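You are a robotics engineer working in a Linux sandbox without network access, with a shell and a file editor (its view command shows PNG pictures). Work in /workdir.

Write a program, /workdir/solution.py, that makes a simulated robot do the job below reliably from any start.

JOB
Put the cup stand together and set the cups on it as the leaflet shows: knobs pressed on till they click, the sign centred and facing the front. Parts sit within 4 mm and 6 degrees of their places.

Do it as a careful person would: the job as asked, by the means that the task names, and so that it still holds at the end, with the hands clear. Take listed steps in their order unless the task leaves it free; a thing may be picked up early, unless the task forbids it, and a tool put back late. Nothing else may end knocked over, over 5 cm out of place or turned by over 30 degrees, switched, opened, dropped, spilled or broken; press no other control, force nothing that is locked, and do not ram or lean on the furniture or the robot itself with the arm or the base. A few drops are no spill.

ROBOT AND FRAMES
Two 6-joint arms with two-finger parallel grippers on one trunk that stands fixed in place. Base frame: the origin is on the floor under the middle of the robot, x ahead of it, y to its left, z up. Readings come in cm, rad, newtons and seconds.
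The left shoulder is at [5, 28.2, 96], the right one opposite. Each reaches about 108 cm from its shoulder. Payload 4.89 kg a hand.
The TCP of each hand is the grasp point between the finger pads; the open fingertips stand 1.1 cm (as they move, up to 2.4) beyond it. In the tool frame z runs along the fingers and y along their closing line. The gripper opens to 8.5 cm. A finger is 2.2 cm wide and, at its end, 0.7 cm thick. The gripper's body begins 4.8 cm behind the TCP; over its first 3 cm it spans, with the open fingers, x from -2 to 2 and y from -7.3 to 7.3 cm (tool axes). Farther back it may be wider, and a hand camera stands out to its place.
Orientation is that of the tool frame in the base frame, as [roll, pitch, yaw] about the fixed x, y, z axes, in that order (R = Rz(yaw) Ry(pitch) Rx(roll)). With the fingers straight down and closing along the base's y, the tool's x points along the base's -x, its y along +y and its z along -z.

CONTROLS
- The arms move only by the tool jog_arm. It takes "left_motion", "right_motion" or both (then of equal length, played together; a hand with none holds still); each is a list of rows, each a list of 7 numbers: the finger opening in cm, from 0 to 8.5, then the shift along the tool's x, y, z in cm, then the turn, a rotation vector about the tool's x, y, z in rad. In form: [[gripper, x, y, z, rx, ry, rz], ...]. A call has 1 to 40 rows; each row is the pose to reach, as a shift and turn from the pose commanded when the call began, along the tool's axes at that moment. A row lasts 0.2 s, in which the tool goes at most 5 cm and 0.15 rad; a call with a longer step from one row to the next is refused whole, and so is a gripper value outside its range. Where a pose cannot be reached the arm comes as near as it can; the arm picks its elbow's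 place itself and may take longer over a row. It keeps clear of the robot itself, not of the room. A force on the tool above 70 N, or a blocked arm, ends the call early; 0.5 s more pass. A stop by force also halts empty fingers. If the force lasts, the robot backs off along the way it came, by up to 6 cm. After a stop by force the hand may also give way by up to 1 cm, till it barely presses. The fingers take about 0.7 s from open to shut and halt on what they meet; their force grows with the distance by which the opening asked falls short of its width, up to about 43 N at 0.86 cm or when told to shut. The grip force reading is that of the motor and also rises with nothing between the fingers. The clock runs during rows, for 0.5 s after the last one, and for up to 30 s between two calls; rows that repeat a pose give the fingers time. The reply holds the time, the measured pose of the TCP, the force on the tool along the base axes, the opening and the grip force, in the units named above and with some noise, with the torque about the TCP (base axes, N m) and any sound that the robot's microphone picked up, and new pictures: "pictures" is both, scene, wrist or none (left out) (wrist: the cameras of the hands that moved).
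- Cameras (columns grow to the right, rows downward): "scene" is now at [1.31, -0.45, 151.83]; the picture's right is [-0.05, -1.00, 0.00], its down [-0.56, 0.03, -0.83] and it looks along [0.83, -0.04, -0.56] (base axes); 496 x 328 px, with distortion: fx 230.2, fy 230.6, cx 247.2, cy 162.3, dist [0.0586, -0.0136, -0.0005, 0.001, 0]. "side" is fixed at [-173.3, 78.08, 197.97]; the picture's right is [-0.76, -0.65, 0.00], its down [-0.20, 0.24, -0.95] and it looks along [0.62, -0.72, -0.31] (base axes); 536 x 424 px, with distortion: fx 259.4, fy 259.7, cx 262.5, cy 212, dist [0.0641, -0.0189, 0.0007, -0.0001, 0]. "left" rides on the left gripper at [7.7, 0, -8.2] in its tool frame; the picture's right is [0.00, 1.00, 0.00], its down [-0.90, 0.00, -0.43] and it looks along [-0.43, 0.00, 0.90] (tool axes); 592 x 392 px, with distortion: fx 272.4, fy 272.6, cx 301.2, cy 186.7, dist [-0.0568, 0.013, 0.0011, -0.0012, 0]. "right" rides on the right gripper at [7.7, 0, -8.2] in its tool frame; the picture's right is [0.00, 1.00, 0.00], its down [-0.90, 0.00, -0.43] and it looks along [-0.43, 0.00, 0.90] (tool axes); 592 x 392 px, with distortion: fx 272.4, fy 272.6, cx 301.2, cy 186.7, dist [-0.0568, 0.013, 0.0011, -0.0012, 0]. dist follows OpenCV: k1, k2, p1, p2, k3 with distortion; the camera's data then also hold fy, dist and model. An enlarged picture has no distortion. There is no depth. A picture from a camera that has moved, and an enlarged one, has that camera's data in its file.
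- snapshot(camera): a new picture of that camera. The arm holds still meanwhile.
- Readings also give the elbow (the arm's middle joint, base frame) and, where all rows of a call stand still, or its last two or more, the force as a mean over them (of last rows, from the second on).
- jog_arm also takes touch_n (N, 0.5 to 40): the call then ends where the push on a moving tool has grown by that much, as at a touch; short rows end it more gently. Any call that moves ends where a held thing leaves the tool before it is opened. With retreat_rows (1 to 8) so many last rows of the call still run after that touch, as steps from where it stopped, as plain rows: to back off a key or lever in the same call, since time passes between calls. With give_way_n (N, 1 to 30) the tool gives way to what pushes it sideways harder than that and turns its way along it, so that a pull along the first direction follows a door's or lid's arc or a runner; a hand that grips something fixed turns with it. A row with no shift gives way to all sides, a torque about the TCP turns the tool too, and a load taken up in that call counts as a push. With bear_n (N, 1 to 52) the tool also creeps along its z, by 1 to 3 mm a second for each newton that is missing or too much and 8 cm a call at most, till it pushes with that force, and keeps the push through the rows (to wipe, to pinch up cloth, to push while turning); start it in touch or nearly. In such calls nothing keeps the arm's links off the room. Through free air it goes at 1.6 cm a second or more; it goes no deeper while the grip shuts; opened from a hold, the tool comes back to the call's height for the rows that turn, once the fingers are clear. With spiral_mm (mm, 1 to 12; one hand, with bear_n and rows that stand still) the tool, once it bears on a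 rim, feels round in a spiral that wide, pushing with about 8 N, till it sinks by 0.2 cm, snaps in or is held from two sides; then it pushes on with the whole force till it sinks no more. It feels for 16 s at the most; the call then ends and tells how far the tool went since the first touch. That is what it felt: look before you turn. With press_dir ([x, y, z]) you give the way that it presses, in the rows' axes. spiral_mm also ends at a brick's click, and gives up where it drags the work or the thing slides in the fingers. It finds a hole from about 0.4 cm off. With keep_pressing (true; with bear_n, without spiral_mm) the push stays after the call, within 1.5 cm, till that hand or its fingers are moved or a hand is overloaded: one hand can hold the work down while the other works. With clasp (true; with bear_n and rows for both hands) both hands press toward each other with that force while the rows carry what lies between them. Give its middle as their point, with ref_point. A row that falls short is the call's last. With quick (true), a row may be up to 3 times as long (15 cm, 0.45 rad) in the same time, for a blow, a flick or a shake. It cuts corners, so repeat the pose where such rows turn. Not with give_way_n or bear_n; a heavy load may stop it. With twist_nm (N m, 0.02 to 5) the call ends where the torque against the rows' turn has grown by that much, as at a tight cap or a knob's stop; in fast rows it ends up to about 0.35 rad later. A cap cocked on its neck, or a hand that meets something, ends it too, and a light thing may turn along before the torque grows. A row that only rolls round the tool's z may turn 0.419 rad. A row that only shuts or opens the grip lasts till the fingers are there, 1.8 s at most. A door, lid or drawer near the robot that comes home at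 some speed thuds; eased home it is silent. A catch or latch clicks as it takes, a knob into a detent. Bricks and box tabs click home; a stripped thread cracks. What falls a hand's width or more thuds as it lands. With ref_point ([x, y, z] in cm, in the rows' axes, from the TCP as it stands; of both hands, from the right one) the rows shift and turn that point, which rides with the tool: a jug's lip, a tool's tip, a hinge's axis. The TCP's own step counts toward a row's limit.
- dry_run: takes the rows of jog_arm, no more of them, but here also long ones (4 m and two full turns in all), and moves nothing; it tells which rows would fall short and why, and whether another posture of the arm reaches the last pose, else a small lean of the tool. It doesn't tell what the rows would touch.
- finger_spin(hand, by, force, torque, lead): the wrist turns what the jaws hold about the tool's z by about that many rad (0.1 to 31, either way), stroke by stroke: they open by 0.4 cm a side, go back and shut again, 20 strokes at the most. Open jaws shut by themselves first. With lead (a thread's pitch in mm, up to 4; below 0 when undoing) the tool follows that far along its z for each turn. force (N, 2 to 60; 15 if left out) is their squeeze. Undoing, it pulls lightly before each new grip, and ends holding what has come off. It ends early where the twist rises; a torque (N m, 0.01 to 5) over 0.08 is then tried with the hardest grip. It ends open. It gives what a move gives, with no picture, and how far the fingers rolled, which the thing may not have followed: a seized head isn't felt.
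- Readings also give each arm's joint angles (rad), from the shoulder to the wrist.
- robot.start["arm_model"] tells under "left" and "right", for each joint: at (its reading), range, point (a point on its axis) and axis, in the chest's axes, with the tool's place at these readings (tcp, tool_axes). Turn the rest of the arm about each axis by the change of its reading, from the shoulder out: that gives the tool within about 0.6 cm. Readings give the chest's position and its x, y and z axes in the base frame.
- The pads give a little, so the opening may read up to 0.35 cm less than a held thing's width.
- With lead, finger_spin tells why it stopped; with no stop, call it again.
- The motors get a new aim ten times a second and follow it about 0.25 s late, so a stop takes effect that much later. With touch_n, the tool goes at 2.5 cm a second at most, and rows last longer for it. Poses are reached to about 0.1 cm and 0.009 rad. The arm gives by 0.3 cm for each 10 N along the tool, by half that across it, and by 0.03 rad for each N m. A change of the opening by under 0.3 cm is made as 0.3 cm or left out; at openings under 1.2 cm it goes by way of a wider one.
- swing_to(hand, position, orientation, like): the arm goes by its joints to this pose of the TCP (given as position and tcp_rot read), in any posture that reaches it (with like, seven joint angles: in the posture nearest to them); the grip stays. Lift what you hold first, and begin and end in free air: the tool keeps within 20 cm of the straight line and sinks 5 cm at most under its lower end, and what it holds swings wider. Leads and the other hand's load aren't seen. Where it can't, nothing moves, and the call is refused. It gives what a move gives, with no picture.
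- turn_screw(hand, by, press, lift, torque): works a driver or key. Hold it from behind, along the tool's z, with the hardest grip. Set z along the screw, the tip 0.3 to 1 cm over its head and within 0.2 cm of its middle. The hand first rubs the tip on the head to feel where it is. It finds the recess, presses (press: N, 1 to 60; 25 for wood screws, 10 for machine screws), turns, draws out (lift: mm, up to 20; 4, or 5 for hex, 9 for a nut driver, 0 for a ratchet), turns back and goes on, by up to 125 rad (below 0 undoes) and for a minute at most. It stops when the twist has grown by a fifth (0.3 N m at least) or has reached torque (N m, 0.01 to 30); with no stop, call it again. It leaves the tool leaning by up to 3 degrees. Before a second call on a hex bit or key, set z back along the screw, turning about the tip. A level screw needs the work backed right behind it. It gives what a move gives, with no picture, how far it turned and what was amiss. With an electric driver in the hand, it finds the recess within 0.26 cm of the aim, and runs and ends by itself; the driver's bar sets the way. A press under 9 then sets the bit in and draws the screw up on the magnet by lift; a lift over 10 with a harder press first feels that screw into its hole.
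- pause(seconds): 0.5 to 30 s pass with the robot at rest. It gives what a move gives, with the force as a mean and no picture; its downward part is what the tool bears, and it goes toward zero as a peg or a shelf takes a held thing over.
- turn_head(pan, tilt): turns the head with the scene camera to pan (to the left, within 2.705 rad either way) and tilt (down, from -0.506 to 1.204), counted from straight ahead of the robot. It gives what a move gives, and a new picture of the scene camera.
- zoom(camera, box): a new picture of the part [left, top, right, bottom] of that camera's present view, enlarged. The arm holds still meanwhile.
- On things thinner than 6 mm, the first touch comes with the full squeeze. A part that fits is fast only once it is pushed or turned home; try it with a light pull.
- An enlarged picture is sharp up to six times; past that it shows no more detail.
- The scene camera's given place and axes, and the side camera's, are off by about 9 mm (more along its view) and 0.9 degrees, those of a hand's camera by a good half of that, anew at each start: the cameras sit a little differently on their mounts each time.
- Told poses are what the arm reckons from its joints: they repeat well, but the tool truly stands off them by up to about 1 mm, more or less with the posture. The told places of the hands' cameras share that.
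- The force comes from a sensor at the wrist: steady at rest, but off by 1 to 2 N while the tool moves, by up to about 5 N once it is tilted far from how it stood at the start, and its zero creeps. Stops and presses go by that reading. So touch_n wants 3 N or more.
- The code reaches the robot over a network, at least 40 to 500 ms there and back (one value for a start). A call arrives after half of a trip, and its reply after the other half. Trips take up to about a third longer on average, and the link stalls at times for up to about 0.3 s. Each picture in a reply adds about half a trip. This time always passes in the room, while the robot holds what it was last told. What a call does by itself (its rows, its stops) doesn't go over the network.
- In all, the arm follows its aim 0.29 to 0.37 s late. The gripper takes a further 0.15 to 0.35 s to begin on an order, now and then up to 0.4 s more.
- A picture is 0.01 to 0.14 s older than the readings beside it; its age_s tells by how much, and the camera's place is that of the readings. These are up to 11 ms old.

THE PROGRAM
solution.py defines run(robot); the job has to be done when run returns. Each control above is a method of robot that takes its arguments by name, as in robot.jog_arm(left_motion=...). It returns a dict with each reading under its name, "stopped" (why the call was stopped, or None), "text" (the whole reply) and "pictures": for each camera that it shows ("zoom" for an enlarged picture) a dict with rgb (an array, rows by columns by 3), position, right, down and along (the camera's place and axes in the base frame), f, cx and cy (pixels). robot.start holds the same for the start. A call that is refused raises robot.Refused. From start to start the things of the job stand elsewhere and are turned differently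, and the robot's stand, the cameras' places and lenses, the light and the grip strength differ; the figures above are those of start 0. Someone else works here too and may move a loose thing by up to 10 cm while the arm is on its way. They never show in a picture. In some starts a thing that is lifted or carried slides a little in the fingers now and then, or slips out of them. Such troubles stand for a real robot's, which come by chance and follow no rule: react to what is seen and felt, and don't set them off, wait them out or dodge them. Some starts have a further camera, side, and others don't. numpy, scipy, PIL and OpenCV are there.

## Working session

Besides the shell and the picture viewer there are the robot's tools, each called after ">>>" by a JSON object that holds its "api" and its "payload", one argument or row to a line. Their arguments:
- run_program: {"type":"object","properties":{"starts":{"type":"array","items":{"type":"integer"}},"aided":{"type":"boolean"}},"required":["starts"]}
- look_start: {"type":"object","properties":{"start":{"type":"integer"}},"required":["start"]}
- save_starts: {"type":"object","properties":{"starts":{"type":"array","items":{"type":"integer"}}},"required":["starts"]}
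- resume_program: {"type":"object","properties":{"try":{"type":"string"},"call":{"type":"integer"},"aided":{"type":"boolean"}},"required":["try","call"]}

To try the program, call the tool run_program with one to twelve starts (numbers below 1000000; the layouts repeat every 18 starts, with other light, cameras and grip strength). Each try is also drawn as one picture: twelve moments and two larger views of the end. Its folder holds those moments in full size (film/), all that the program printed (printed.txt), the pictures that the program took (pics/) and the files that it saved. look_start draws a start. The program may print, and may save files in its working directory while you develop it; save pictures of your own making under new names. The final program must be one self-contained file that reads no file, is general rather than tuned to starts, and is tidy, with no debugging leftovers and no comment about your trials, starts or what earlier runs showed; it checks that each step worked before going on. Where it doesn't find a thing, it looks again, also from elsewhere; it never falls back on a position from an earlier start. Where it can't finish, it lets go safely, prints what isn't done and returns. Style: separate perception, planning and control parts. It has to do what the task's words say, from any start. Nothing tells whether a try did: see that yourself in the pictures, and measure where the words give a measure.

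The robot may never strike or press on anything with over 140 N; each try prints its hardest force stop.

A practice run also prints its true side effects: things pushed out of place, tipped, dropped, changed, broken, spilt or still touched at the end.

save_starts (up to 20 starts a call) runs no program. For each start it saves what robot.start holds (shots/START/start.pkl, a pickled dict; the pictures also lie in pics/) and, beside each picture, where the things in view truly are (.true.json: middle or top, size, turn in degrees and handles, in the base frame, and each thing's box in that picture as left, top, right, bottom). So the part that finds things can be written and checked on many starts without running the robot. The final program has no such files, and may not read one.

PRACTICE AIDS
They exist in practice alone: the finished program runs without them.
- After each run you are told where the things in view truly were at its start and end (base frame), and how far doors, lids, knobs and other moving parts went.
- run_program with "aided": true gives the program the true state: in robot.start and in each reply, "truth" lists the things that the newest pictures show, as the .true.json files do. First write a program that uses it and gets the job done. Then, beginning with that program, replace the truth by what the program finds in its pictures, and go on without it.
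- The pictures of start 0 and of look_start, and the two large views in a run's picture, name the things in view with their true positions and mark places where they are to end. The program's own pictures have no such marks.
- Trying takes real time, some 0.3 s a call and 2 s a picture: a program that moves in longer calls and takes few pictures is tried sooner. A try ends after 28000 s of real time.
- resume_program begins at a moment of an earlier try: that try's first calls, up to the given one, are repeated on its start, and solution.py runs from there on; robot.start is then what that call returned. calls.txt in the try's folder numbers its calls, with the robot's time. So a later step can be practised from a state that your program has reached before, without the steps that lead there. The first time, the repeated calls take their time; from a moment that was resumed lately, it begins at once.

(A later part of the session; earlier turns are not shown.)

```bash
cd /workdir/dev && cat src/d1_fit.py src/d2_search.py src/d3_scene.py
```

```text
# ---- Measuring: a part's edges are laid over the edges in the pictures ----

ON_TABLE = (2, 2, 0, 0, 0, 0.3)
FREE = (1, 1, 1, 0.2, 0.2, 0.2)
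FAINTEST_EDGE = 2.0


@dataclass
class Fit:
    """How the things and the camera had to move, and how many edge samples there were to see.

    The support is the share of them that was found; the weakest is that share among those across the worst direction.
    """
    motion: np.ndarray
    mount: np.ndarray
    seen: float = 0.0
    support: float = 0.0
    weakest: float = 0.0

    @property
    def good(self):
        return self.support > 0.55 and self.weakest > 0.3 and self.seen >= 6


class Profiles:
    """The edges that a picture has near each edge sample, along a line across it."""

    def __init__(self, picture, camera, rows, slack):
        self.on_hand = rows is picture.pads
        pixels = picture.pixels(rows[:, MID], camera)
        scale = picture.data["f"] / np.linalg.norm(rows[:, MID] - camera[:3, 3], axis=1)
        along = picture.pixels(rows[:, MID] + rows[:, EXTENT], camera) - pixels
        keep = (pixels > 4).all(1) & (pixels < picture.size - 5).all(1) & (np.linalg.norm(along, axis=1) > 0.3)
        self.picture, self.rows, self.pixels, self.scale = picture, rows[keep], pixels[keep], scale[keep]
        if not keep.any():
            return
        along = along[keep]
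        self.normals = unit(along[:, ::-1] * (1, -1))
        outward = picture.pixels(self.rows[:, MID] + 0.05 * self.rows[:, OUTWARD], camera) - self.pixels
        self.normals *= np.where((self.normals * outward).sum(1) < 0, -1, 1)[:, None]
        reach = math.ceil(np.clip(slack * np.median(self.scale), 4, 60))
        offsets = np.arange(-reach - 1.5, reach + 1.6, 0.5)
        grid = (self.pixels[:, None, None] + offsets[:, None, None] * self.normals[:, None, None]
                + np.linspace(-1, 1, 7)[:, None] * along[:, None, None]).astype(np.float32)
        colours = cv2.remap(picture.smooth, grid.reshape(len(grid), -1, 2), None, cv2.INTER_CUBIC,
                            borderMode=cv2.BORDER_REPLICATE).reshape(len(grid), len(offsets), 7, 3).mean(2)
        change = (colours[:, 4:] - colours[:, :-4]) / 2
        strength = np.linalg.norm(change, axis=2) * (self.rows[:, TONE, None] * change.sum(2) >= 0)
        before, here, after = strength[:, :-2], strength[:, 1:-1], strength[:, 2:]
        self.strength = here * ((here > before) & (here >= after) & (here > FAINTEST_EDGE))
        self.offsets = offsets[3:-3] + 0.25 * (before - after) / np.minimum(before - 2 * here + after, -1e-6)

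    def nearest(self, expected, width):
        """For each sample, the offset of the strongest edge near the expected one, and the trust in it."""
        score = np.sqrt(self.strength) * np.exp(-0.5 * ((self.offsets - expected[:, None]) / width[:, None]) ** 2)
        pick = np.arange(len(score)), score.argmax(1)
        return self.offsets[pick], np.minimum(self.strength[pick] / 6, 1) * (score[pick] > 0.05)


def fit(things, pictures, spread, slack, others=(), pivot=None, mount_spread=(0,) * 6, pads=False):
    """Moves the things as one body until their edges lie on those in the pictures.

    The spread tells how far they may be off along and about the pivot's axes, the slack how far to search.
    With a mount spread, the place of the camera on the hand is fitted as well; the hand's own pads help in that.
    """
    pivot = shift(*things[0].pose[:3, 3]) if pivot is None else rigid(pivot)
    spread = np.array([*spread, *mount_spread], float)
    free = np.nonzero(spread)[0]
    values = np.zeros(12)

    def motion(values):
        return pivot @ twist(values) @ inverse(pivot)

    def across(profiles, values, since):
        points = profiles.rows[:, MID]
        points = points if profiles.on_hand else apply(motion(values) @ inverse(motion(since)), points)
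        pixels = profiles.picture.pixels(points, profiles.picture.pose @ twist(values[6:]))
        return ((pixels - profiles.pixels) * profiles.normals).sum(1)

    for reach in (slack, slack / 2, slack / 4, 0.1, 0.1):
        moved = [Thing(thing.shape, motion(values) @ thing.pose) for thing in things]
        views = []
        for picture in pictures:
            camera = picture.pose @ twist(values[6:])
            rows = visible_edges(moved, others, picture, camera[:3, 3])
            views += [Profiles(picture, camera, rows, 1.3 * reach)] if len(rows) else []
            views += [Profiles(picture, camera, picture.pads, 1.3 * reach)] if pads else []
        views = [view for view in views if len(view.rows)]
        if not views:
            return Fit(np.eye(4), np.eye(4))
        slopes = [np.array([across(view, values + 1e-4 * np.eye(12)[k], values) / 1e-4 for k in free])
                  .reshape(len(free), len(view.rows)).T for view in views]
        weight = np.concatenate([view.rows[:, WEIGHT] for view in views])
        scale = np.concatenate([view.scale for view in views])
        slope, step = np.vstack(slopes), np.zeros(len(free))
        for share in (0.7, 0.55, 0.45, 0.35, 0.3):
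            found, trust = np.hstack([view.nearest(rows @ step, np.maximum(share * reach * view.scale, 1.5))
                                      for view, rows in zip(views, slopes)])
            width = np.maximum(share * reach * scale * 0.7, 0.6)
            pull = weight * trust / (width ** 2 + (found - slope @ step) ** 2) / 4
            step = np.linalg.solve(slope.T @ (slope * pull[:, None]) + np.diag(spread[free] ** -2.0),
                                   slope.T @ (pull * found) - values[free] / spread[free] ** 2)
        values[free] += step
    close = np.abs(found - slope @ step) < np.maximum(0.06 * scale, 1.2)
    backed = weight * close * np.minimum(1.5 * trust, 1)
    support = backed.sum() / weight.sum()
    gain = slope[:, free < 3] / scale[:, None]
    doubt = 1.5 * np.eye(gain.shape[1])
    shares = np.linalg.solve(gain.T @ (gain * weight[:, None]) + doubt, gain.T @ (gain * backed[:, None]) + support * doubt)
    return Fit(motion(values), twist(values[6:]), weight.sum(), support, np.linalg.eigvals(shares).real.min())


def visible_edges(things, others, picture, eye):
    """The edge samples of the things that neither another thing nor a finger hides."""
    visible = []
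    for thing in things:
        rows = thing.shape.outline(thing.pose, eye)
        screens = [picture.screen] + [t.shape.screen.moved(t.pose) for t in things if t is not thing]
        screens += [t.solid().grown(0.05) for t in others]
        visible.append(rows[~Solid.union(screens).hides(eye, rows[:, MID])])
    return np.vstack(visible)


# ---- Finding: a part's sections are swept over maps of what the pictures show at each height ----

# Brightness, red over green and green over blue, as logarithms and compared with the table: means and spreads.
MATERIALS = {
    "table": ((-0.05, 0.0, 0.0), (0.3, 0.022, 0.035)),
    "dark wood": ((-0.65, 0.17, 0.08), (0.35, 0.05, 0.06)),
    "mid wood": ((-0.8, 0.2, 0.28), (0.4, 0.06, 0.08)),
    "light wood": ((0.1, 0.035, 0.13), (0.4, 0.035, 0.035)),
    "cream": ((0.5, -0.035, -0.05), (0.16, 0.04, 0.03)),
    "black": ((-0.8, -0.07, -0.15), (0.35, 0.05, 0.06)),
    "white": ((0.25, -0.13, -0.19), (0.4, 0.04, 0.06)),
    "green": ((-0.9, -0.33, 0.1), (0.45, 0.09, 0.12)),
    "red": ((-1.1, 1.1, -0.18), (0.6, 0.4, 0.15)),
}
MADE_OF = {BASE: ["dark wood"], POST: ["dark wood"], SIDE: ["mid wood"], KNOB: ["black"], SIGN: ["cream", "white"],
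           SHELF: ["light wood"], RACK: ["light wood", "mid wood"], HOLDER: ["light wood", "cream"],
           LEAFLET_FOOT: ["white", "cream"]}
CELL = 0.4
GRID = np.stack(np.meshgrid(np.arange(48, 132, CELL), np.arange(-76, 70, CELL), indexing="ij"), -1)
IN_REACH = (np.abs(GRID[..., 0] - 86) < 20) & (np.abs(GRID[..., 1]) < 45)


def tints(picture):
    red, green, blue = np.moveaxis(np.log(cv2.GaussianBlur(picture.rgb, (0, 0), 0.8) + 4), -1, 0)
    return np.dstack([(red + green + blue) / 3, red - green, green - blue])


def from_above(picture, image, height, hidden=None):
    """The image as it lies on a level plane, and where the picture shows that plane."""
    points = np.column_stack([GRID.reshape(-1, 2), np.full(GRID[..., 0].size, height)])
    pixels = picture.pixels(points).reshape(GRID.shape).astype(np.float32)
    shown = ~(picture.mask(picture.screen) if hidden is None else hidden)
    return (cv2.remap(image, pixels, None, cv2.INTER_LINEAR),
            cv2.remap(shown.astype(np.uint8), pixels, None, cv2.INTER_NEAREST) > 0)


def table_height(pictures):
    """About the table's height: the pictures agree best on the plane of the flat parts that lie on it."""
    greys = [tints(picture)[..., 0] for picture in pictures]

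    def agreement(height):
        details = []
        for picture, grey in zip(pictures, greys):
            flat, shown = from_above(picture, grey, height)
            detail = cv2.GaussianBlur(flat, (0, 0), 1.5) - cv2.GaussianBlur(flat, (0, 0), 6)
            details.append(np.clip(detail, -0.1, 0.1) * (shown & IN_REACH))
        return sum((a * b).sum() for a, b in itertools.combinations(details, 2))

    rough = max(np.arange(56, 96, 2.0), key=agreement)
    return float(max(rough + np.arange(-1.5, 1.6, 0.5), key=agreement)) - 1.5


def table_tint(pictures, height):
    """The commonest tint within reach."""
    flats = [from_above(picture, tints(picture), height) for picture in pictures]
    samples = np.vstack([flat[shown & IN_REACH] for flat, shown in flats])
    tint = np.median(samples, 0)
    for _ in range(20):
        tint = np.average(samples, 0, np.exp(-0.5 * (((samples - tint) / (0.3, 0.03, 0.03)) ** 2).sum(1)))
    return tint


def materials(picture):
    """For each material, how likely each pixel shows it."""
    tint = tints(picture) - picture.hand.table_tint
    odds = {name: (1 + (((tint - mean) / spread) ** 2).sum(2) / 8) ** -5.5 / np.prod(spread) ** 0.5
            for name, (mean, spread) in MATERIALS.items()}
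    total = sum(odds.values()) + 1e-3
    return {name: (chance / total).astype(np.float32) for name, chance in odds.items()}


def made_of(thing):
    return (thing.colour,) if thing.colour else tuple(MADE_OF[thing.shape])


class Survey:
    """A set of pictures of the table, in which things are looked for."""

    def __init__(self, pictures, height):
        self.pictures, self.height = pictures, height
        self.chances = [materials(picture) for picture in pictures]
        self.look_past([])

    def look_past(self, known):
        """From now on, what these things cover in the pictures counts as not seen."""
        screen = Solid.union(thing.shape.screen.moved(thing.pose).grown(0.15) for thing in known)
        self.hidden = [picture.mask(picture.screen + screen) for picture in self.pictures]
        self.known, self.columns = list(known), {}

    def column(self, names, low, high):
        """How well the pictures agree with these materials standing on each cell between two levels."""
        if (names, low, high) not in self.columns:
            total = count = 0
            for picture, chance, hidden in zip(self.pictures, self.chances, self.hidden):
                image = sum(chance[name] for name in names)
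                flats, shown = zip(*(from_above(picture, image, self.height + z, hidden) for z in {low, high}))
                weight = np.mean(shown, 0, np.float32)
                total, count = total + np.where(shown, flats, 1).min(0) * weight, count + weight
            self.columns[names, low, high] = total / np.maximum(count, 1)
        return self.columns[names, low, high]

    def table_outline(self):
        top = (self.column(("table", "light wood", "mid wood", "cream"), 0, 0) > 0.5).astype(np.uint8)
        top = cv2.morphologyEx(top, cv2.MORPH_CLOSE, np.ones((3, 3)))
        top = cv2.morphologyEx(top, cv2.MORPH_OPEN, np.ones((5, 5)))
        patches = cv2.findContours(top, cv2.RETR_EXTERNAL, cv2.CHAIN_APPROX_SIMPLE)[0]
        cells = max(patches, key=cv2.contourArea)[:, 0]
        return cv2.convexHull(GRID[cells[:, 1], cells[:, 0]].astype(np.float32))[:, 0]

    def bare_table(self):
        """The cells on which nothing but the table shows."""
        top = (self.column(("table", "light wood"), 0, 0) > 0.5).astype(np.uint8)
        return cv2.morphologyEx(top, cv2.MORPH_CLOSE, np.ones((4, 4))) > 0

    def candidates(self, group, allowed, count):
        """The likeliest places, as scores and poses, of a group of things that rests at the origin."""
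        radius = max(np.linalg.norm(thing.corners()[:, :2], axis=1).max() for thing in group)
        kernels = footprint_kernels(group, radius)
        best, best_yaw = np.full(GRID.shape[:2], -1.0, np.float32), np.zeros(GRID.shape[:2])
        is_round = group[0].shape.symmetry > 2 and lean_of(group[0].pose) < 0.1
        for yaw in [0.0] if is_round else np.arange(0, 2 * math.pi, np.clip(1 / radius, 0.07, 0.4)):
            score = 0
            for key, kernel in kernels.items():
                middle = (len(kernel) - 1) / 2
                spin = cv2.getRotationMatrix2D((middle, middle), math.degrees(yaw), 1)
                score += cv2.filter2D(self.column(*key), -1, cv2.warpAffine(kernel, spin, kernel.shape)) / len(kernels)
            best_yaw[score > best] = yaw
            best = np.maximum(best, score)
        best[~allowed] = -1
        found = []
        for _ in range(count):
            cell = np.unravel_index(best.argmax(), best.shape)
            found.append((float(best[cell]), upright(*GRID[cell], self.height, best_yaw[cell])))
            best[covered(group[0].solid().grown(1.0).moved(found[-1][1]))] = -1
        return found

    def find(self, group, allowed, count=1):
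        """Up to so many sightings of the group, the best first, each as its merit and its things."""
        sightings = []
        for score, place in self.candidates(group, allowed, count + 2):
            if score > 0.12:
                things = [Thing(thing.shape, place @ thing.pose, thing.colour) for thing in group]
                match = fit(things, self.pictures, ON_TABLE, 1.0, self.known)
                for thing in things:
                    thing.pose = match.motion @ thing.pose
                sightings += [(score * match.support, things)] if match.support > 0.45 else []
        return sorted(sightings, key=lambda sighting: -sighting[0])[:count]


def covered(solid, cells=GRID):
    """The cells over which a solid stands."""
    mask = np.zeros(cells.shape[:2], np.uint8)
    for corners in solid.corners().reshape(-1, 8, 3):
        outline = np.round((corners[:, 1::-1] - cells[0, 0, ::-1]) / CELL * 16).astype(np.int32)
        cv2.fillConvexPoly(mask, cv2.convexHull(outline), 1, shift=4)
    return mask > 0


def footprint_kernels(group, radius):
    """For each material and pair of levels, a filter that likes it under the things and dislikes it around them."""
    span = np.arange(-math.ceil(radius / CELL) - 4, math.ceil(radius / CELL) + 5) * CELL
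    cells = np.stack(np.meshgrid(span, span, indexing="ij"), -1)
    footprints = {}
    for thing in group:
        solid = thing.solid()
        for k in np.nonzero(8 * solid.halves.prod(1) > 2)[0]:
            box = Solid(solid.poses[k:k + 1], solid.halves[k:k + 1])
            low, high = np.sort(box.corners()[:, 2])[[0, -1]]
            key = made_of(thing), round(0.7 * low + 0.3 * high, 1), round(high - 0.2, 1)
            footprints[key] = footprints.get(key, False) | covered(box.grown(-0.15), cells)
    kernels = {}
    for key, inside in footprints.items():
        wider = cv2.dilate(inside.astype(np.uint8), cv2.getStructuringElement(cv2.MORPH_ELLIPSE, (7, 7)))
        around = (wider > 0) & ~inside
        kernels[key] = (inside / inside.sum() - 0.7 * around / around.sum()).astype(np.float32)
    return kernels


def face_shows(picture, thing, points, names):
    """How much of these materials the picture shows at the thing's points; None if it shows too few of them."""
    points = apply(thing.pose, points)
    points = points[picture.shows(points) & ~thing.shape.screen.moved(thing.pose).hides(picture.pose[:3, 3], points)]
    if len(points) < 10:
        return None
    column, row = np.round(picture.pixels(points)).astype(int).T
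    chance = materials(picture)
    return float(sum(chance[name][row, column] for name in names).mean())


# ---- What is known of the room ----


class Scene:
    """The table, the base, the other things on it and the parts that are in their seats."""

    def __init__(self, height):
        self.height = height
        self.table = self.bare = self.centre = self.base = self.leaflet = None
        self.things = []
        self.steps = leaflet_steps()
        self.seats = [seat for step in self.steps for seat in step]

    def stand(self):
        return [self.base] + [seat.part for seat in self.seats if seat.part]

    def empty_seats(self):
        return [seat for seat in self.seats if not seat.part]

    def place_of(self, seat):
        """The seat's pose in the room.  The sign's follows the slots, as the posts have some play."""
        place = self.base.pose @ seat.pose
        slots = [apply(inverse(place) @ thing.pose, (0, 0, 18.5)) for thing in self.stand() if thing.shape is POST]
        if seat.shape is SIGN and len(slots) == 2:
            (x0, y0, _), (x1, y1, _) = slots
            return place @ upright(0, (y0 + y1) / 2, 0, math.atan((y1 - y0) / (x1 - x0)))
        return place

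    def others(self, *left_out):
        return [thing for thing in self.things if thing not in left_out]

    def packed_with(self, rack):
        """A rack or holder and the parts that stand in it."""
        return [rack] + [thing for thing in self.others(rack) if rack.solid().contains(thing.pose[None, :3, 3])[0]]

    def forget(self, thing):
        self.things = self.others(thing)
        for seat in self.seats:
            seat.part = None if seat.part is thing else seat.part

    def with_only(self, *things):
        scene = copy.copy(self)
        scene.things = list(things)
        return scene

    def foreseen(self, site, seat):
        """The scene as it will be when the base is at the site and it is this seat's turn."""
        earlier = self.seats[:self.seats.index(seat)]
        used_up = {other.shape for other in earlier} - {seat.shape}
        return self.with_only(Thing(BASE, site), *[Thing(other.shape, site @ other.pose) for other in earlier],
                              *[thing for thing in self.others(*self.stand()) if thing.shape not in used_up])

    def loose(self, seat):
        """The parts that could go into the seat."""
        return [thing for thing in self.others(*self.stand()) if (thing.shape, thing.colour) == (seat.shape, seat.colour)]

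    def blockers(self, seat):
        """The loose parts that lie where the seat's part is to go."""
        room = seat.shape.solid.moved(self.place_of(seat))
        return [thing for thing in self.others(*self.stand()) if thing.solid().gap(room) < 0.3]

    def inset(self, points):
        """How far inside the table's outline the points lie."""
        start, way = self.table, unit(np.roll(self.table, -1, 0) - self.table)
        return ((points[..., None, :2] - start) * way[:, ::-1] * (-1, 1)).sum(-1).min(-1)

    def furniture(self):
        """The table, the leaflet, and the chest that stands back from the table's right front corner."""
        front, right = self.table.min(0)
        solid = Solid.of(((front, 140), (right, 140), (self.height - 5, self.height)),
                         ((front + 26, 140), (right - 100, right - 3.5), (0, self.height + 22)),
                         ((front + 23, 140), (right - 100, right - 17), (0, self.height + 22)))
        return solid + self.leaflet.solid() if self.leaflet else solid

    def obstacles(self, *left_out):
        return Solid.union([self.furniture()] + [thing.solid() for thing in self.others(*left_out)])

    def open_area(self, *left_out):
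        """The cells of the table, round the base, on which no known thing stands."""
        area = (self.inset(GRID) > 0.5) & (np.linalg.norm(GRID - self.centre, axis=2) < 62) & (GRID[..., 0] < 120)
        if self.leaflet:
            area &= ~covered(Solid.of(((-23, 23), (-3, 50), (0, 1))).moved(self.leaflet.pose))
        return area & ~covered(Solid.union(thing.solid() for thing in self.others(*left_out)))


def find_base(survey, scene):
    """The base, roughly: the cameras are not calibrated yet, and it may be taken for turned about."""
    tries = []
    for score, place in survey.candidates([Thing(BASE, np.eye(4))], scene.inset(GRID) > 5, 2):
        for quarter in (0, 1):
            base = Thing(BASE, place @ upright(0, 0, 0, quarter * math.pi / 2))
            support = np.mean([fit([base], [picture], (2, 2, 1, 0, 0, 0.1), 2.0).support for picture in survey.pictures])
            tries.append((score * support, base))
    return max(tries, key=lambda entry: entry[0])[1]


def calibrate(base, albums):
    """Finds both the base and each camera's place on its hand, from a list of pictures by each.  False if it cannot."""
    def adjust(pictures, height_spread, slacks):
        hand = pictures[0].hand
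        for slack in slacks:
            match = fit([base], pictures, (2, 2, height_spread, 0, 0, 0.2), slack,
                        mount_spread=(0.6,) * 3 + (0.012,) * 3, pads=slack < 0.4)
            hand.mount, base.pose = hand.mount @ match.mount, match.motion @ base.pose
        return match.support

    first, second = albums
    guess, tries = base.pose, []
    for lift, half_turns in itertools.product((0, 1, -1), (0, 1)):
        first[0].hand.mount, base.pose = np.eye(4), guess @ upright(0, 0, lift, half_turns * math.pi)
        tries.append((adjust(first, 2.0, (1.6, 0.5)), first[0].hand.mount, base.pose))
        if half_turns and max(entry[0] for entry in tries) > 0.92:
            break
    _, first[0].hand.mount, base.pose = max(tries, key=lambda entry: entry[0])
    adjust(first, 2.0, [0.3])
    height = base.pose[2, 3]
    adjust(second, 2.0, (1.6, 0.5, 0.3))
    base.pose = shift(z=(height - base.pose[2, 3]) / 2) @ base.pose
    return min([adjust(album, 0, [0.3]) for album in albums]) > 0.8


def find_leaflet(survey, scene):
    near = np.linalg.norm(GRID - scene.base.pose[:2, 3], axis=2) < 32
    score, place = survey.candidates([Thing(LEAFLET_FOOT, np.eye(4))], near, 1)[0]
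    if score > 0.25:
        return Thing(LEAFLET, place @ upright(0, 0, 0, 0 if place[0, 1] > 0 else math.pi))


def find_parts(survey, scene):
    """Adds to the scene those parts of the kit that it still lacks and that the pictures show."""
    for shape, packed in PACKED.items():
        if not any(thing.shape is shape for thing in scene.things):
            group = [Thing(shape, np.eye(4))] + [Thing(*entry) for entry in packed]
            for _, things in survey.find(group, scene.open_area()):
                scene.things += things
    survey.look_past([thing for thing in scene.things if thing.shape in (SIDE, POST, SIGN)])
    for seat in scene.seats:
        lacking = missing(scene, seat)
        if lacking and seat.shape in (SHELF, KNOB, CUP):
            group = [Thing(seat.shape, np.eye(4), seat.colour)]
            for _, things in survey.find(group, scene.open_area(), lacking):
                scene.things += things


def missing(scene, seat):
    """How many parts of the seat's kind are not accounted for."""
    return sum(other.name == seat.name and not other.part for other in scene.seats) - len(scene.loose(seat))


# ---- Keeping up with what moves ----

SETTLED = (0.15, 0.15, 0, 0, 0, 0.006)
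IN_SEAT = (0.3, 0.3, 0.3, 0.03, 0.03, 0.05)
HELD = (0.09, 0.1, 0.07, 0.004, 0.005, 0.004)
SLIPPED = (0.6, 0.1, 0.6, 0.006, 0.15, 0.006)


def track(scene, things, pictures, spread, slack, pivot=None):
    """Corrects the poses of things that move as one.  False, with no change, if they are not about there."""
    match = fit(things, pictures, spread, slack, scene.others(*things), pivot)
    if match.good:
        for thing in things:
            thing.pose = match.motion @ thing.pose
    return match.good


def track_load(scene, thing, pictures, pads):
    """The same for a thing in the fingers, whose pads touch it at that pose.  It may have slid down and swung."""
    others = scene.others(thing)
    tries = [(thing.pose, HELD, 0.08)]
    for down, swing in itertools.product((0, 0.5), (0, -0.09, 0.09, -0.2, 0.2)):
        start = pads @ twist((0, 0, down, 0, swing, 0)) @ inverse(pads) @ thing.pose
        tries.append((start, SLIPPED, -0.05 * down - 0.2 * abs(swing)))
    best, best_merit = None, 0.0
    for start, spread, bonus in tries:
        match = fit([Thing(thing.shape, start)], pictures, spread, 0.6, others, pads)
        if match.good and match.support + bonus > best_merit:
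            best, best_merit = match.motion @ start, match.support + bonus
    if best is not None:
        thing.pose = best
    return best is not None


def is_gone(scene, thing, pictures):
    """Whether the pictures show the thing's place without it."""
    match = fit([thing], pictures, (0.15, 0.15, 0.1, 0.01, 0.01, 0.01), 0.4, scene.others(thing))
    return match.seen >= 10 and match.support < 0.42


def refresh(scene, pictures):
    """Brings the scene up to date: follows what is about in its place and searches for the rest."""
    groups = [scene.stand()] + [scene.packed_with(thing) for thing in scene.things if thing.shape in PACKED]
    groups += [[thing] for thing in scene.others(*itertools.chain(*groups))]
    moved = [group for group in groups if not track(scene, group, pictures, ON_TABLE, 0.8)
             and is_gone(scene, group[0], pictures)]
    scene.things = scene.others(*itertools.chain(*moved))
    survey = Survey(pictures, scene.height)
    for group in moved:
        if len(group) > 1 or group[0] is scene.base:
            places = [Thing(thing.shape, inverse(group[0].pose) @ thing.pose, thing.colour) for thing in group]
            for _, found in survey.find(places, scene.open_area()):
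                for thing, sighting in zip(group, found):
                    thing.pose = sighting.pose
            scene.things += group
    for thing in [thing for group in groups for thing in group[1:] if is_gone(scene, thing, pictures)]:
        scene.forget(thing)
    find_parts(survey, scene)


def like_pose(shape, place, present):
    """Of the poses in which the part looks the same at that place, the one nearest to the present one."""
    spin = yaw_of(inverse(place) @ present)
    return place @ upright(0, 0, 0, spin if shape.symmetry > 2 else spin - wrap(spin, 2 * math.pi / shape.symmetry))


def misfit(thing, place):
    """How far the thing's middle is off from that place, and by what angle it is turned against it."""
    error = inverse(like_pose(thing.shape, place, thing.pose)) @ thing.pose
    middle = thing.shape.corners.mean(0)
    return norm(apply(error, middle) - middle), norm(turn_vector(error[:3, :3]))


def face_print(sign, picture):
    """Turns the sign's pose about if the face that the picture shows is not what that pose makes it."""
    side = np.sign(apply(inverse(sign.pose), picture.pose[:3, 3])[1])
    points = np.array([(x, 0.27 * side, z) for x in np.arange(-7, 7, 0.13) for z in np.arange(2, 3.6, 0.2)])
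    share = face_shows(picture, sign, points, ["red", "dark wood"])
    if share is not None and (share > 0.08) == (side > 0):
        sign.pose = sign.pose @ upright(0, 0, 0, math.pi)
    return share is not None
```

```bash
cd /workdir/dev && cat src/e_arm.py src/f1_grips.py src/f2_views.py
```

```text
# =============================================================================
# PLANNING
# =============================================================================

SLACK = 1.2
CLOSE, ROOMY = 0.7, 3.0


class Arm:
    """What an arm can reach and where its links then are."""

    def __init__(self, side):
        self.shoulder = SHOULDERS[side]
        self.outward = 1 if side == "left" else -1

    def chain(self, position, along):
        """The wrist, the way of its link, the normal of the arm's plane and the forearm's end."""
        wrist = position - HAND_LENGTH * along
        x, y, _ = np.moveaxis(wrist - self.shoulder, -1, 0)
        heading = np.arctan2(y, x) + self.outward * np.arcsin(WRIST_OFFSET / np.maximum(np.hypot(x, y), WRIST_OFFSET))
        normal = np.stack([-np.sin(heading), np.cos(heading), 0 * heading], -1)
        link = unit(np.cross(along, normal))
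        return wrist, link, normal, wrist - WRIST_LINK * link + self.outward * WRIST_OFFSET * normal

    def roll(self, poses):
        link = self.chain(poses[..., :3, 3], poses[..., :3, 2])[1]
        return np.arctan2(-(link * poses[..., :3, 1]).sum(-1), -(link * poses[..., :3, 0]).sum(-1))

    def stretch(self, position, along):
        return np.linalg.norm(self.chain(position, along)[3] - self.shoulder, axis=-1)

    def slack(self, poses):
        """How much farther the arm could stretch; far below zero where the wrist cannot roll so."""
        slack = UPPER_ARM + FOREARM - self.stretch(poses[..., :3, 3], poses[..., :3, 2])
        return np.where(np.abs(self.roll(poses)) > ROLL_LIMIT, -99.0, slack)

    def drawn_in(self, place, slack=SLACK):
        """The pose, brought toward the shoulder as far as is needed to reach it."""
        place = place.copy()
        for _ in range(4):
            over = self.stretch(place[:3, 3], place[:3, 2]) + slack - UPPER_ARM - FOREARM
            place[:2, 3] += max(over, 0) * 1.05 * unit(self.shoulder[:2] - place[:2, 3])
        return place

    def links(self, place):
        """The wrist and the forearm as boxes."""
        wrist, link, normal, end = self.chain(place[:3, 3], place[:3, 2])
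        way, span = unit(end - self.shoulder), min(norm(end - self.shoulder), UPPER_ARM + FOREARM)
        ahead = (UPPER_ARM ** 2 - FOREARM ** 2 + span ** 2) / (2 * span)
        elbow = self.shoulder + ahead * way + math.sqrt(max(UPPER_ARM ** 2 - ahead ** 2, 0)) * np.cross(way, normal)
        bend = wrist - WRIST_LINK * link

        def bar(a, b, across, radius):
            along = unit(b - a)
            frame = np.array([along, across, np.cross(along, across)]).T
            return Solid(pose((a + b) / 2, frame)[None], np.array([[norm(b - a) / 2 + radius + 1, radius, radius]]))

        return bar(bend, wrist, place[:3, 2], 4.0) + bar(end, bend, link, 4.0) + bar(elbow, end, normal, 4.0)

    def glide(self, start, goal, step=1.0):
        """Poses in small steps from one to the other, with the wrist rolling the way that is open."""
        ends = np.array([start, goal])
        rolls = self.roll(ends)
        swing = norm(start[:3, 2] - goal[:3, 2]) + abs(rolls[1] - rolls[0]) + apart(start, goal) / 50
        count = max(1, math.ceil(max(norm(goal[:3, 3] - start[:3, 3]), swing / 0.034) / step))
        share = np.arange(1, count + 1)[:, None] / count
        position = start[:3, 3] + share * (goal[:3, 3] - start[:3, 3])
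        along = unit(start[:3, 2] + share * (goal[:3, 2] - start[:3, 2]))
        link = self.chain(position, along)[1]
        roll = rolls[0] + share * (rolls[1] - rolls[0])
        x = -np.cos(roll) * link + np.sin(roll) * np.cross(along, link)
        poses = np.tile(np.eye(4), (count, 1, 1))
        poses[:, :3] = np.stack([x, np.cross(along, x), along, position], -1)
        return poses

    def clearance(self, place, body, obstacles):
        return (body.moved(place) + self.links(place)).gap(obstacles)

    def ascent(self, place, level):
        """Stops on the way up to a level: straight up as far as the arm reaches, and from there drawn in."""
        column = np.array([shift(z=z) @ place for z in np.linspace(0, level - place[2, 3], 12)])
        reached = np.cumprod(self.slack(column) > SLACK).sum()
        return [*column[reached - 1:reached][:len(column) - reached], self.drawn_in(column[-1])]

    def route(self, start, goal, body, obstacles):
        """A free way for the hand and its load, as poses that lie closer where it is tight; or None."""
        least = min(CLOSE, *(self.clearance(end, body, obstacles) - 0.15 for end in (start, goal)))
        level = max(start[2, 3], goal[2, 3])
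        for offset in ((0, 0), (0, 7), (0, -7), (-6, 0)):
            beside = shift(*offset) @ goal
            options = [[start, beside, goal]]
            for back, rise in itertools.product((0, 8, 18), (0, 3, 6, 10, 14, 19, 25)):
                up, down = self.ascent(start, level + rise), self.ascent(beside, level + rise)[::-1]
                detour = [shift(-back) @ up[-1], shift(-back) @ down[0]]
                options.append([start, *up, *detour, *down, beside, goal])
            best, best_cost = None, math.inf
            for stops in sorted(options, key=path_length):
                if path_length(stops) >= best_cost:
                    break
                rows, cost = self.walk(stops, body, obstacles, least, best_cost)
                if cost < best_cost:
                    best, best_cost = rows, cost
            if best is not None:
                return best

    def walk(self, stops, body, obstacles, least, budget):
        """Paces out a path through the stops; its cost grows with its length and its tightness."""
        rows, cost = [], path_length(stops)
        gap = self.clearance(stops[0], body, obstacles)
        for start, goal in zip(stops, stops[1:]):
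            if np.allclose(start, goal):
                continue
            poses, k = self.glide(start, goal), -1
            if self.slack(poses).min() < min(SLACK, *self.slack(np.array([stops[0], stops[-1]]))) - 0.4:
                return None, math.inf
            while k < len(poses) - 1:
                stride = int(np.clip(gap, 1, 4))
                k = min(k + stride, len(poses) - 1)
                gap = self.clearance(poses[k], body, obstacles)
                cost += 2 * stride * max(0.0, ROOMY - gap) ** 2
                if gap < least or cost >= budget:
                    return None, math.inf
                rows.append(poses[k])
        return rows, cost


def path_length(stops):
    return sum(norm(b[:3, 3] - a[:3, 3]) for a, b in zip(stops, stops[1:]))


# ---- Grips ----

TILTS = np.arange(-5, 6) * 0.15
LIFT_OUT = {SIDE: 2.5, POST: 3.5, SIGN: 2.8}
HOVER = 1.3


@dataclass
class Grip:
    """The tool's pose in a part's frame, the width between the pads there, and how awkward it is."""
    pose: np.ndarray
    width: float
    opening: float
    cost: float


def pinches(shape):
    """Where an upright part is taken: the point, the tool's yaw, the width, how far the pads go past, a cost."""
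    across, along = (math.pi / 2, -math.pi / 2), (0, math.pi)
    if shape is SIDE:
        points = [((0, 4, 8.5), 0), ((0, 4, 9.1), 0.2), ((0, -1.5, 5.2), 1.5)]
        return [(point, yaw, 1.6, 1.8, cost + 3 * (yaw < 0)) for point, cost in points for yaw in across]
    if shape is SHELF:
        return [((x, 0, 0), yaw, 5.6, 0.9, 0.3 * abs(x + 2 * math.cos(yaw)) + 0.05 * x * x)
                for x in (0, -2, 2, -4.5, 4.5, -8, 8, -11, 11) for yaw in along]
    if shape is POST:
        return [((0, 0, z), yaw, 1.6, 1.8, 0.3 * (z - 16) + (yaw in along)) for z in (16.5, 17.5) for yaw in across + along]
    if shape is SIGN:
        return [((x, 0, 3.6), yaw, 0.5, 1.8, 0.25 * abs(x)) for x in range(-6, 7, 2) for yaw in along]
    if shape is KNOB:
        return [((0, 0, 0), 0, 1.8, 0.9, 0)]
    return [((0, 0, 2.9), 0, 5.0, 1.3, 0)]


@functools.cache
def grips(shape):
    found = []
    for (point, yaw, width, past, cost), tilt in itertools.product(pinches(shape), TILTS):
        point = np.array(point, float)
        point[2] = max(point[2], 0.25 + past * math.cos(tilt) + 1.1 * abs(math.sin(tilt)))
        place = hand_pose(point, yaw, tilt) @ shift(z=past - fingertip(width))
        if gripper(width + 0.8).moved(place).gap(shape.solid) > 0.25:
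            found.append(Grip(place, width, width + 1.7, cost + 4 * abs(tilt - 0.02) + 6 * tilt ** 2))
    return sorted(found, key=lambda grip: grip.cost)


def rim_grips():
    """Grips for sliding the base: one finger in a groove, the other outside."""
    return [Grip(hand_pose((x, y, 1.5 + fingertip(2.7)), yaw), 2.7, 3.5, 0.1 * abs(y))
            for x in (-12.16, 12.16) for y in (-8, -4, 0) for yaw in (math.pi / 2, -math.pi / 2)]


def spins(shape):
    """The turns about the upright axis that leave the part looking the same."""
    return np.array([upright(0, 0, 0, 2 * math.pi * k / shape.symmetry) for k in range(shape.symmetry)])


def strain(arm, poses, rise):
    """How hard it is for the arm to take these poses and to rise from them; infinite where it cannot."""
    slack = np.minimum(arm.slack(poses), arm.slack(shift(z=rise) @ poses))
    return np.where(slack < SLACK, np.inf, 0.6 * np.maximum(5 - slack, 0) + 0.4 * np.abs(arm.roll(poses)))


def tightness(arm, place, body, obstacles, rise):
    """How tight it is for the hand at this pose and on its way up; infinite where it would touch."""
    if arm.clearance(place, body, obstacles) < 0.12:
        return math.inf
    gap = min(arm.clearance(shift(z=z) @ place, body, obstacles) for z in (1.0, rise))
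    return math.inf if gap < 0.3 else 5 * max(1.1 - gap, 0)


def best_spin(arm, place, shape, grip, obstacles, rise, budget=math.inf):
    """The easiest of the part's like poses at this place for the grip, and its cost."""
    poses = place @ spins(shape)
    strains = strain(arm, poses @ grip.pose, rise)
    body = gripper(grip.opening) + fingers(grip.width)
    best = None, math.inf
    for k in np.argsort(strains):
        if strains[k] >= min(budget, best[1]):
            break
        cost = strains[k] + tightness(arm, poses[k] @ grip.pose, body, obstacles, rise)
        best = (poses[k], cost) if cost < best[1] else best
    return best


# ---- Transfers ----


@dataclass(eq=False)
class Transfer:
    """A way to take a part and to set it down, with the part's poses at both ends."""
    hand: object
    thing: Thing
    grip: Grip
    start: np.ndarray
    goal: np.ndarray
    cost: float


def lift_out(thing):
    return LIFT_OUT.get(thing.shape, 3.0)


def taking_cost(scene, hands, thing, place):
    """How hard it would be to take the thing from that place."""
    obstacles, best = scene.obstacles(thing), math.inf
    for grip, hand in itertools.product(grips(thing.shape), hands):
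        cost = best_spin(hand.arm, place, thing.shape, grip, obstacles, lift_out(thing), best - grip.cost)[1]
        best = min(best, grip.cost + cost)
    return best


def plan_transfer(scene, hands, things, goal, depth):
    """The easiest way to bring one of the things to the goal, where it goes in so deep; or None."""
    best = None
    for thing in things:
        obstacles = scene.obstacles(thing)
        for grip, hand in itertools.product(grips(thing.shape), hands):
            budget = (best.cost if best else math.inf) - grip.cost
            end, setting = best_spin(hand.arm, goal, thing.shape, grip, obstacles, depth + HOVER, budget)
            if setting < budget:
                start, taking = best_spin(hand.arm, thing.pose, thing.shape, grip, obstacles, lift_out(thing),
                                          budget - setting)
                if taking + setting < budget:
                    best = Transfer(hand, thing, grip, start, end, grip.cost + taking + setting)
    return best


def plan_seat(scene, hands, seat, things):
    """The transfer that fills the seat and leaves the best parts for the other seats of its kind; or None."""
    if seat.shape.symmetry > 2 or len(things) == 1:
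        return plan_transfer(scene, hands, things, scene.place_of(seat), seat.depth)
    seats = [other for other in scene.empty_seats() if other.shape is seat.shape]
    scenes = [scene] + [scene.foreseen(scene.base.pose, other) for other in seats[1:]]
    options = [[plan_transfer(then, hands, [thing], scene.place_of(other), other.depth) for thing in things]
               for other, then in zip(seats, scenes)]
    orders = [order for order in itertools.permutations(range(len(things))) if options[0][order[0]]]
    if orders:
        order = min(orders, key=lambda order: sum(row[k].cost if row[k] else 30 for row, k in zip(options, order)))
        return options[0][order[0]]


def free_spots(scene, thing, near, keep_out):
    """Upright poses for the thing on the table with room for the fingers, the handiest near a point first."""
    area = scene.open_area(thing) & scene.bare & ~covered(keep_out)
    crowd = ~scene.bare | covered(keep_out + Solid.union(other.solid() for other in scene.others(thing)))
    room = cv2.distanceTransform((~crowd | (scene.inset(GRID) < 1)).astype(np.uint8), cv2.DIST_L2, 3) * CELL
    radius = np.linalg.norm(thing.shape.corners[:, :2], axis=1).max()
    cost = (0.3 * np.linalg.norm(GRID - near, axis=2) + 5 * np.maximum(radius + 2.8 - room, 0)
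            + np.maximum(GRID[..., 0] - 82, 0) + 2 * np.maximum(radius + 5 - scene.inset(GRID), 0))
    cost[~area | (room < radius + 1.5) | (scene.inset(GRID) < radius + 2.0)] = np.inf
    while np.isfinite(cost.min()):
        spot = GRID[np.unravel_index(cost.argmin(), cost.shape)]
        yield upright(*spot, scene.height, yaw_of(thing.pose))
        cost[np.linalg.norm(GRID - spot, axis=2) < 3] = np.inf


def plan_parking(scene, hands, thing, keep_out, later):
    """A transfer that sets the thing down outside of the solid, where it is handy in the later scene; or None."""
    best, best_cost = None, math.inf
    for rank, spot in enumerate(itertools.islice(free_spots(scene, thing, thing.pose[:2, 3], keep_out), 40)):
        cost = 0.3 * rank + taking_cost(later, hands, thing, spot) if 0.3 * rank < best_cost else math.inf
        transfer = cost < best_cost and plan_transfer(scene, hands, [thing], spot, 0)
        if transfer and cost + transfer.cost < best_cost:
            best, best_cost = transfer, cost + transfer.cost
    return best


def plan_stopover(scene, hands, things, goal, depth):
    """A transfer of one of the things to a spot on the table from which it can be brought to the goal; or None."""
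    for thing in things:
        near = (thing.pose[:2, 3] + goal[:2, 3]) / 2 - (12, 0)
        for spot in itertools.islice(free_spots(scene, thing, near, Solid.of()), 30):
            transfer = plan_transfer(scene, hands, [thing], spot, 0)
            if transfer:
                there = Thing(thing.shape, transfer.goal, thing.colour)
                if plan_transfer(scene.with_only(*scene.others(thing), there), hands, [there], goal, depth):
                    return transfer


# ---- Where to build ----


def building_strain(scene, hands, places):
    """For each place of the base, how hard the parts that cannot be held aslant are to put on."""
    total = np.zeros(len(places))
    for shape in (SIDE, SHELF, POST, SIGN):
        seats = [seat for seat in scene.seats if seat.shape is shape and not seat.part]
        costs = np.full((len(seats), len(seats), len(places)), 60.0)
        for row, thing in zip(costs, scene.loose(seats[0]) if seats else []):
            obstacles = scene.obstacles(*scene.loose(seats[0]))
            for grip, hand in itertools.product(grips(shape), hands):
                taking = best_spin(hand.arm, thing.pose, shape, grip, obstacles, lift_out(thing))[1]
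                for k, seat in enumerate(seats if taking < math.inf else []):
                    poses = places[:, None] @ (seat.pose @ spins(shape) @ grip.pose)
                    row[k] = np.minimum(row[k], grip.cost + taking + strain(hand.arm, poses, seat.depth + HOVER).min(1))
        total += np.min([costs[range(len(seats)), order].sum(0) for order in itertools.permutations(range(len(seats)))], 0)
    return total


def swept(base, goal):
    """The room that the base passes through as it slides straight to the goal."""
    return Solid.union(BASE.solid.moved(place) for place in slide(base.pose, goal, 3.0))


def slide(start, goal, step):
    """Upright poses from one to the other, both included."""
    spin = wrap(yaw_of(goal) - yaw_of(start))
    count = max(1, math.ceil((apart(start, goal) + 20 * abs(spin)) / step))
    return [upright(*start[:3, 3] + share * (goal[:3, 3] - start[:3, 3]), yaw_of(start) + share * spin)
            for share in np.linspace(0, 1, count + 1)]


def in_the_way(scene, goal):
    """The knobs that the base would push on its way or crowd at the goal."""
    path, end = swept(scene.base, goal), BASE.solid.moved(goal)
    return [thing for thing in scene.others(*scene.stand())
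            if thing.shape is KNOB and (thing.solid().gap(path) < 0.8 or thing.solid().gap(end) < 1.2)]


def plan_site(scene, hands):
    """The place for the base at which the stand is easiest to build, counting the trouble of sliding it there."""
    here = scene.base.pose
    offsets = np.array(list(itertools.product(np.arange(-22, 1, 1.0), np.arange(-12, 13, 1.5), (-0.24, -0.12, 0, 0.12, 0.24))))
    places = np.array([upright(here[0, 3] + x, here[1, 3] + y, here[2, 3], yaw_of(here) + yaw) for x, y, yaw in offsets])
    ways = np.hypot(offsets[:, 0], offsets[:, 1]) + 15 * np.abs(offsets[:, 2])
    costs = building_strain(scene, hands, places) + 0.15 * ways + 2 * (ways > 0)
    fixed = Solid.union(thing.solid() for thing in scene.others(*scene.stand()) if thing.shape is not KNOB)
    racks, shelves = (Solid.union(thing.solid() for thing in scene.things if thing.shape is shape) for shape in (RACK, SHELF))
    if scene.leaflet:
        fixed += LEAFLET_FOOT.solid.moved(scene.leaflet.pose)
    least = min(1.0, scene.base.solid().gap(fixed) - 0.1)
    best, best_cost = here, math.inf
    for k in np.argsort(costs):
        if costs[k] >= best_cost:
            break
        if scene.inset(apply(places[k], BASE.corners)).min() > 1.5 and swept(scene.base, places[k]).gap(fixed) >= least:
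            body = BASE.solid.moved(places[k])
            cost = (costs[k] + 2 * len(in_the_way(scene, places[k])) + 4 * max(3.0 - body.gap(racks), 0)
                    + 8 * max(3.0 - body.gap(shelves), 0) + 3 * max(2.5 - body.gap(fixed), 0))
            if cost < best_cost:
                best, best_cost = places[k], cost
    return best


def plan_slide(scene, hands, goal):
    """The easiest way to slide the base to the goal; or None."""
    obstacles, best = scene.obstacles(scene.base), None
    places = np.array(slide(scene.base.pose, goal, 3.0))
    for grip, hand in itertools.product(rim_grips(), hands):
        cost = grip.cost + strain(hand.arm, places @ grip.pose, 4.0).max()
        cost += max(tightness(hand.arm, place @ grip.pose, gripper(grip.opening), obstacles, 4.0) for place in places)
        if cost < (best.cost if best else math.inf):
            best = Transfer(hand, scene.base, grip, scene.base.pose, goal, cost)
    return best


# ---- Where to look from ----

SAFE_HEIGHT = 114.0
CHECK_VIEWS = ((0, 28, 0.2), (-1.2, 30, 0.2), (1.0, 30, 0.3))
BASE_VIEWS = ((0, 36, 0.15), (-1.3, 38, 0.1), (1.2, 40, 0.1), (-0.6, 42, 0.6))


def rest_pose(arm):
    return hand_pose((50, 42 * arm.outward, SAFE_HEIGHT), 0, 0.25)


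def survey_poses(arm):
    return [hand_pose((58, 42 * arm.outward - 5, SAFE_HEIGHT), 0, 0.25),
            hand_pose((62, 14 * arm.outward - 5, SAFE_HEIGHT), 0, 0.2)]


def search_views(arm, centre):
    """Further views of the table on this arm's side: the point, yaw, distance and tilt of each."""
    spots = (((-12, 8), 0.9), ((8, 25), -0.9), ((-12, 35), 0), ((10, 5), -1.2))
    return [(centre + (x, y * arm.outward, 0), yaw, 40, 0.1) for (x, y), yaw in spots]


def view_pose(arm, point, yaw, distance, tilt, floor):
    """A pose from which the camera looks at the point, leaning as far as reach needs and staying above the floor."""
    for lean in np.arange(0, 0.9, 0.1):
        away = unit(np.append(point[:2] - arm.shoulder[:2], 0))
        rotation = turn(np.cross(away, UP) * lean) @ hand_pose((0, 0, 0), yaw * arm.outward, tilt)[:3, :3]
        sight = rotation @ CAMERA[:3, :3] @ unit((0, -0.2, 1))
        place = pose(point - distance * sight - rotation @ CAMERA[:3, 3], rotation)
        place[:3, 3] += sight / sight[2] * max(floor - gripper(WIDE).moved(place).corners()[:, 2].min(), 0)
        if arm.slack(place) > 2:
            break
    return arm.drawn_in(place)
```

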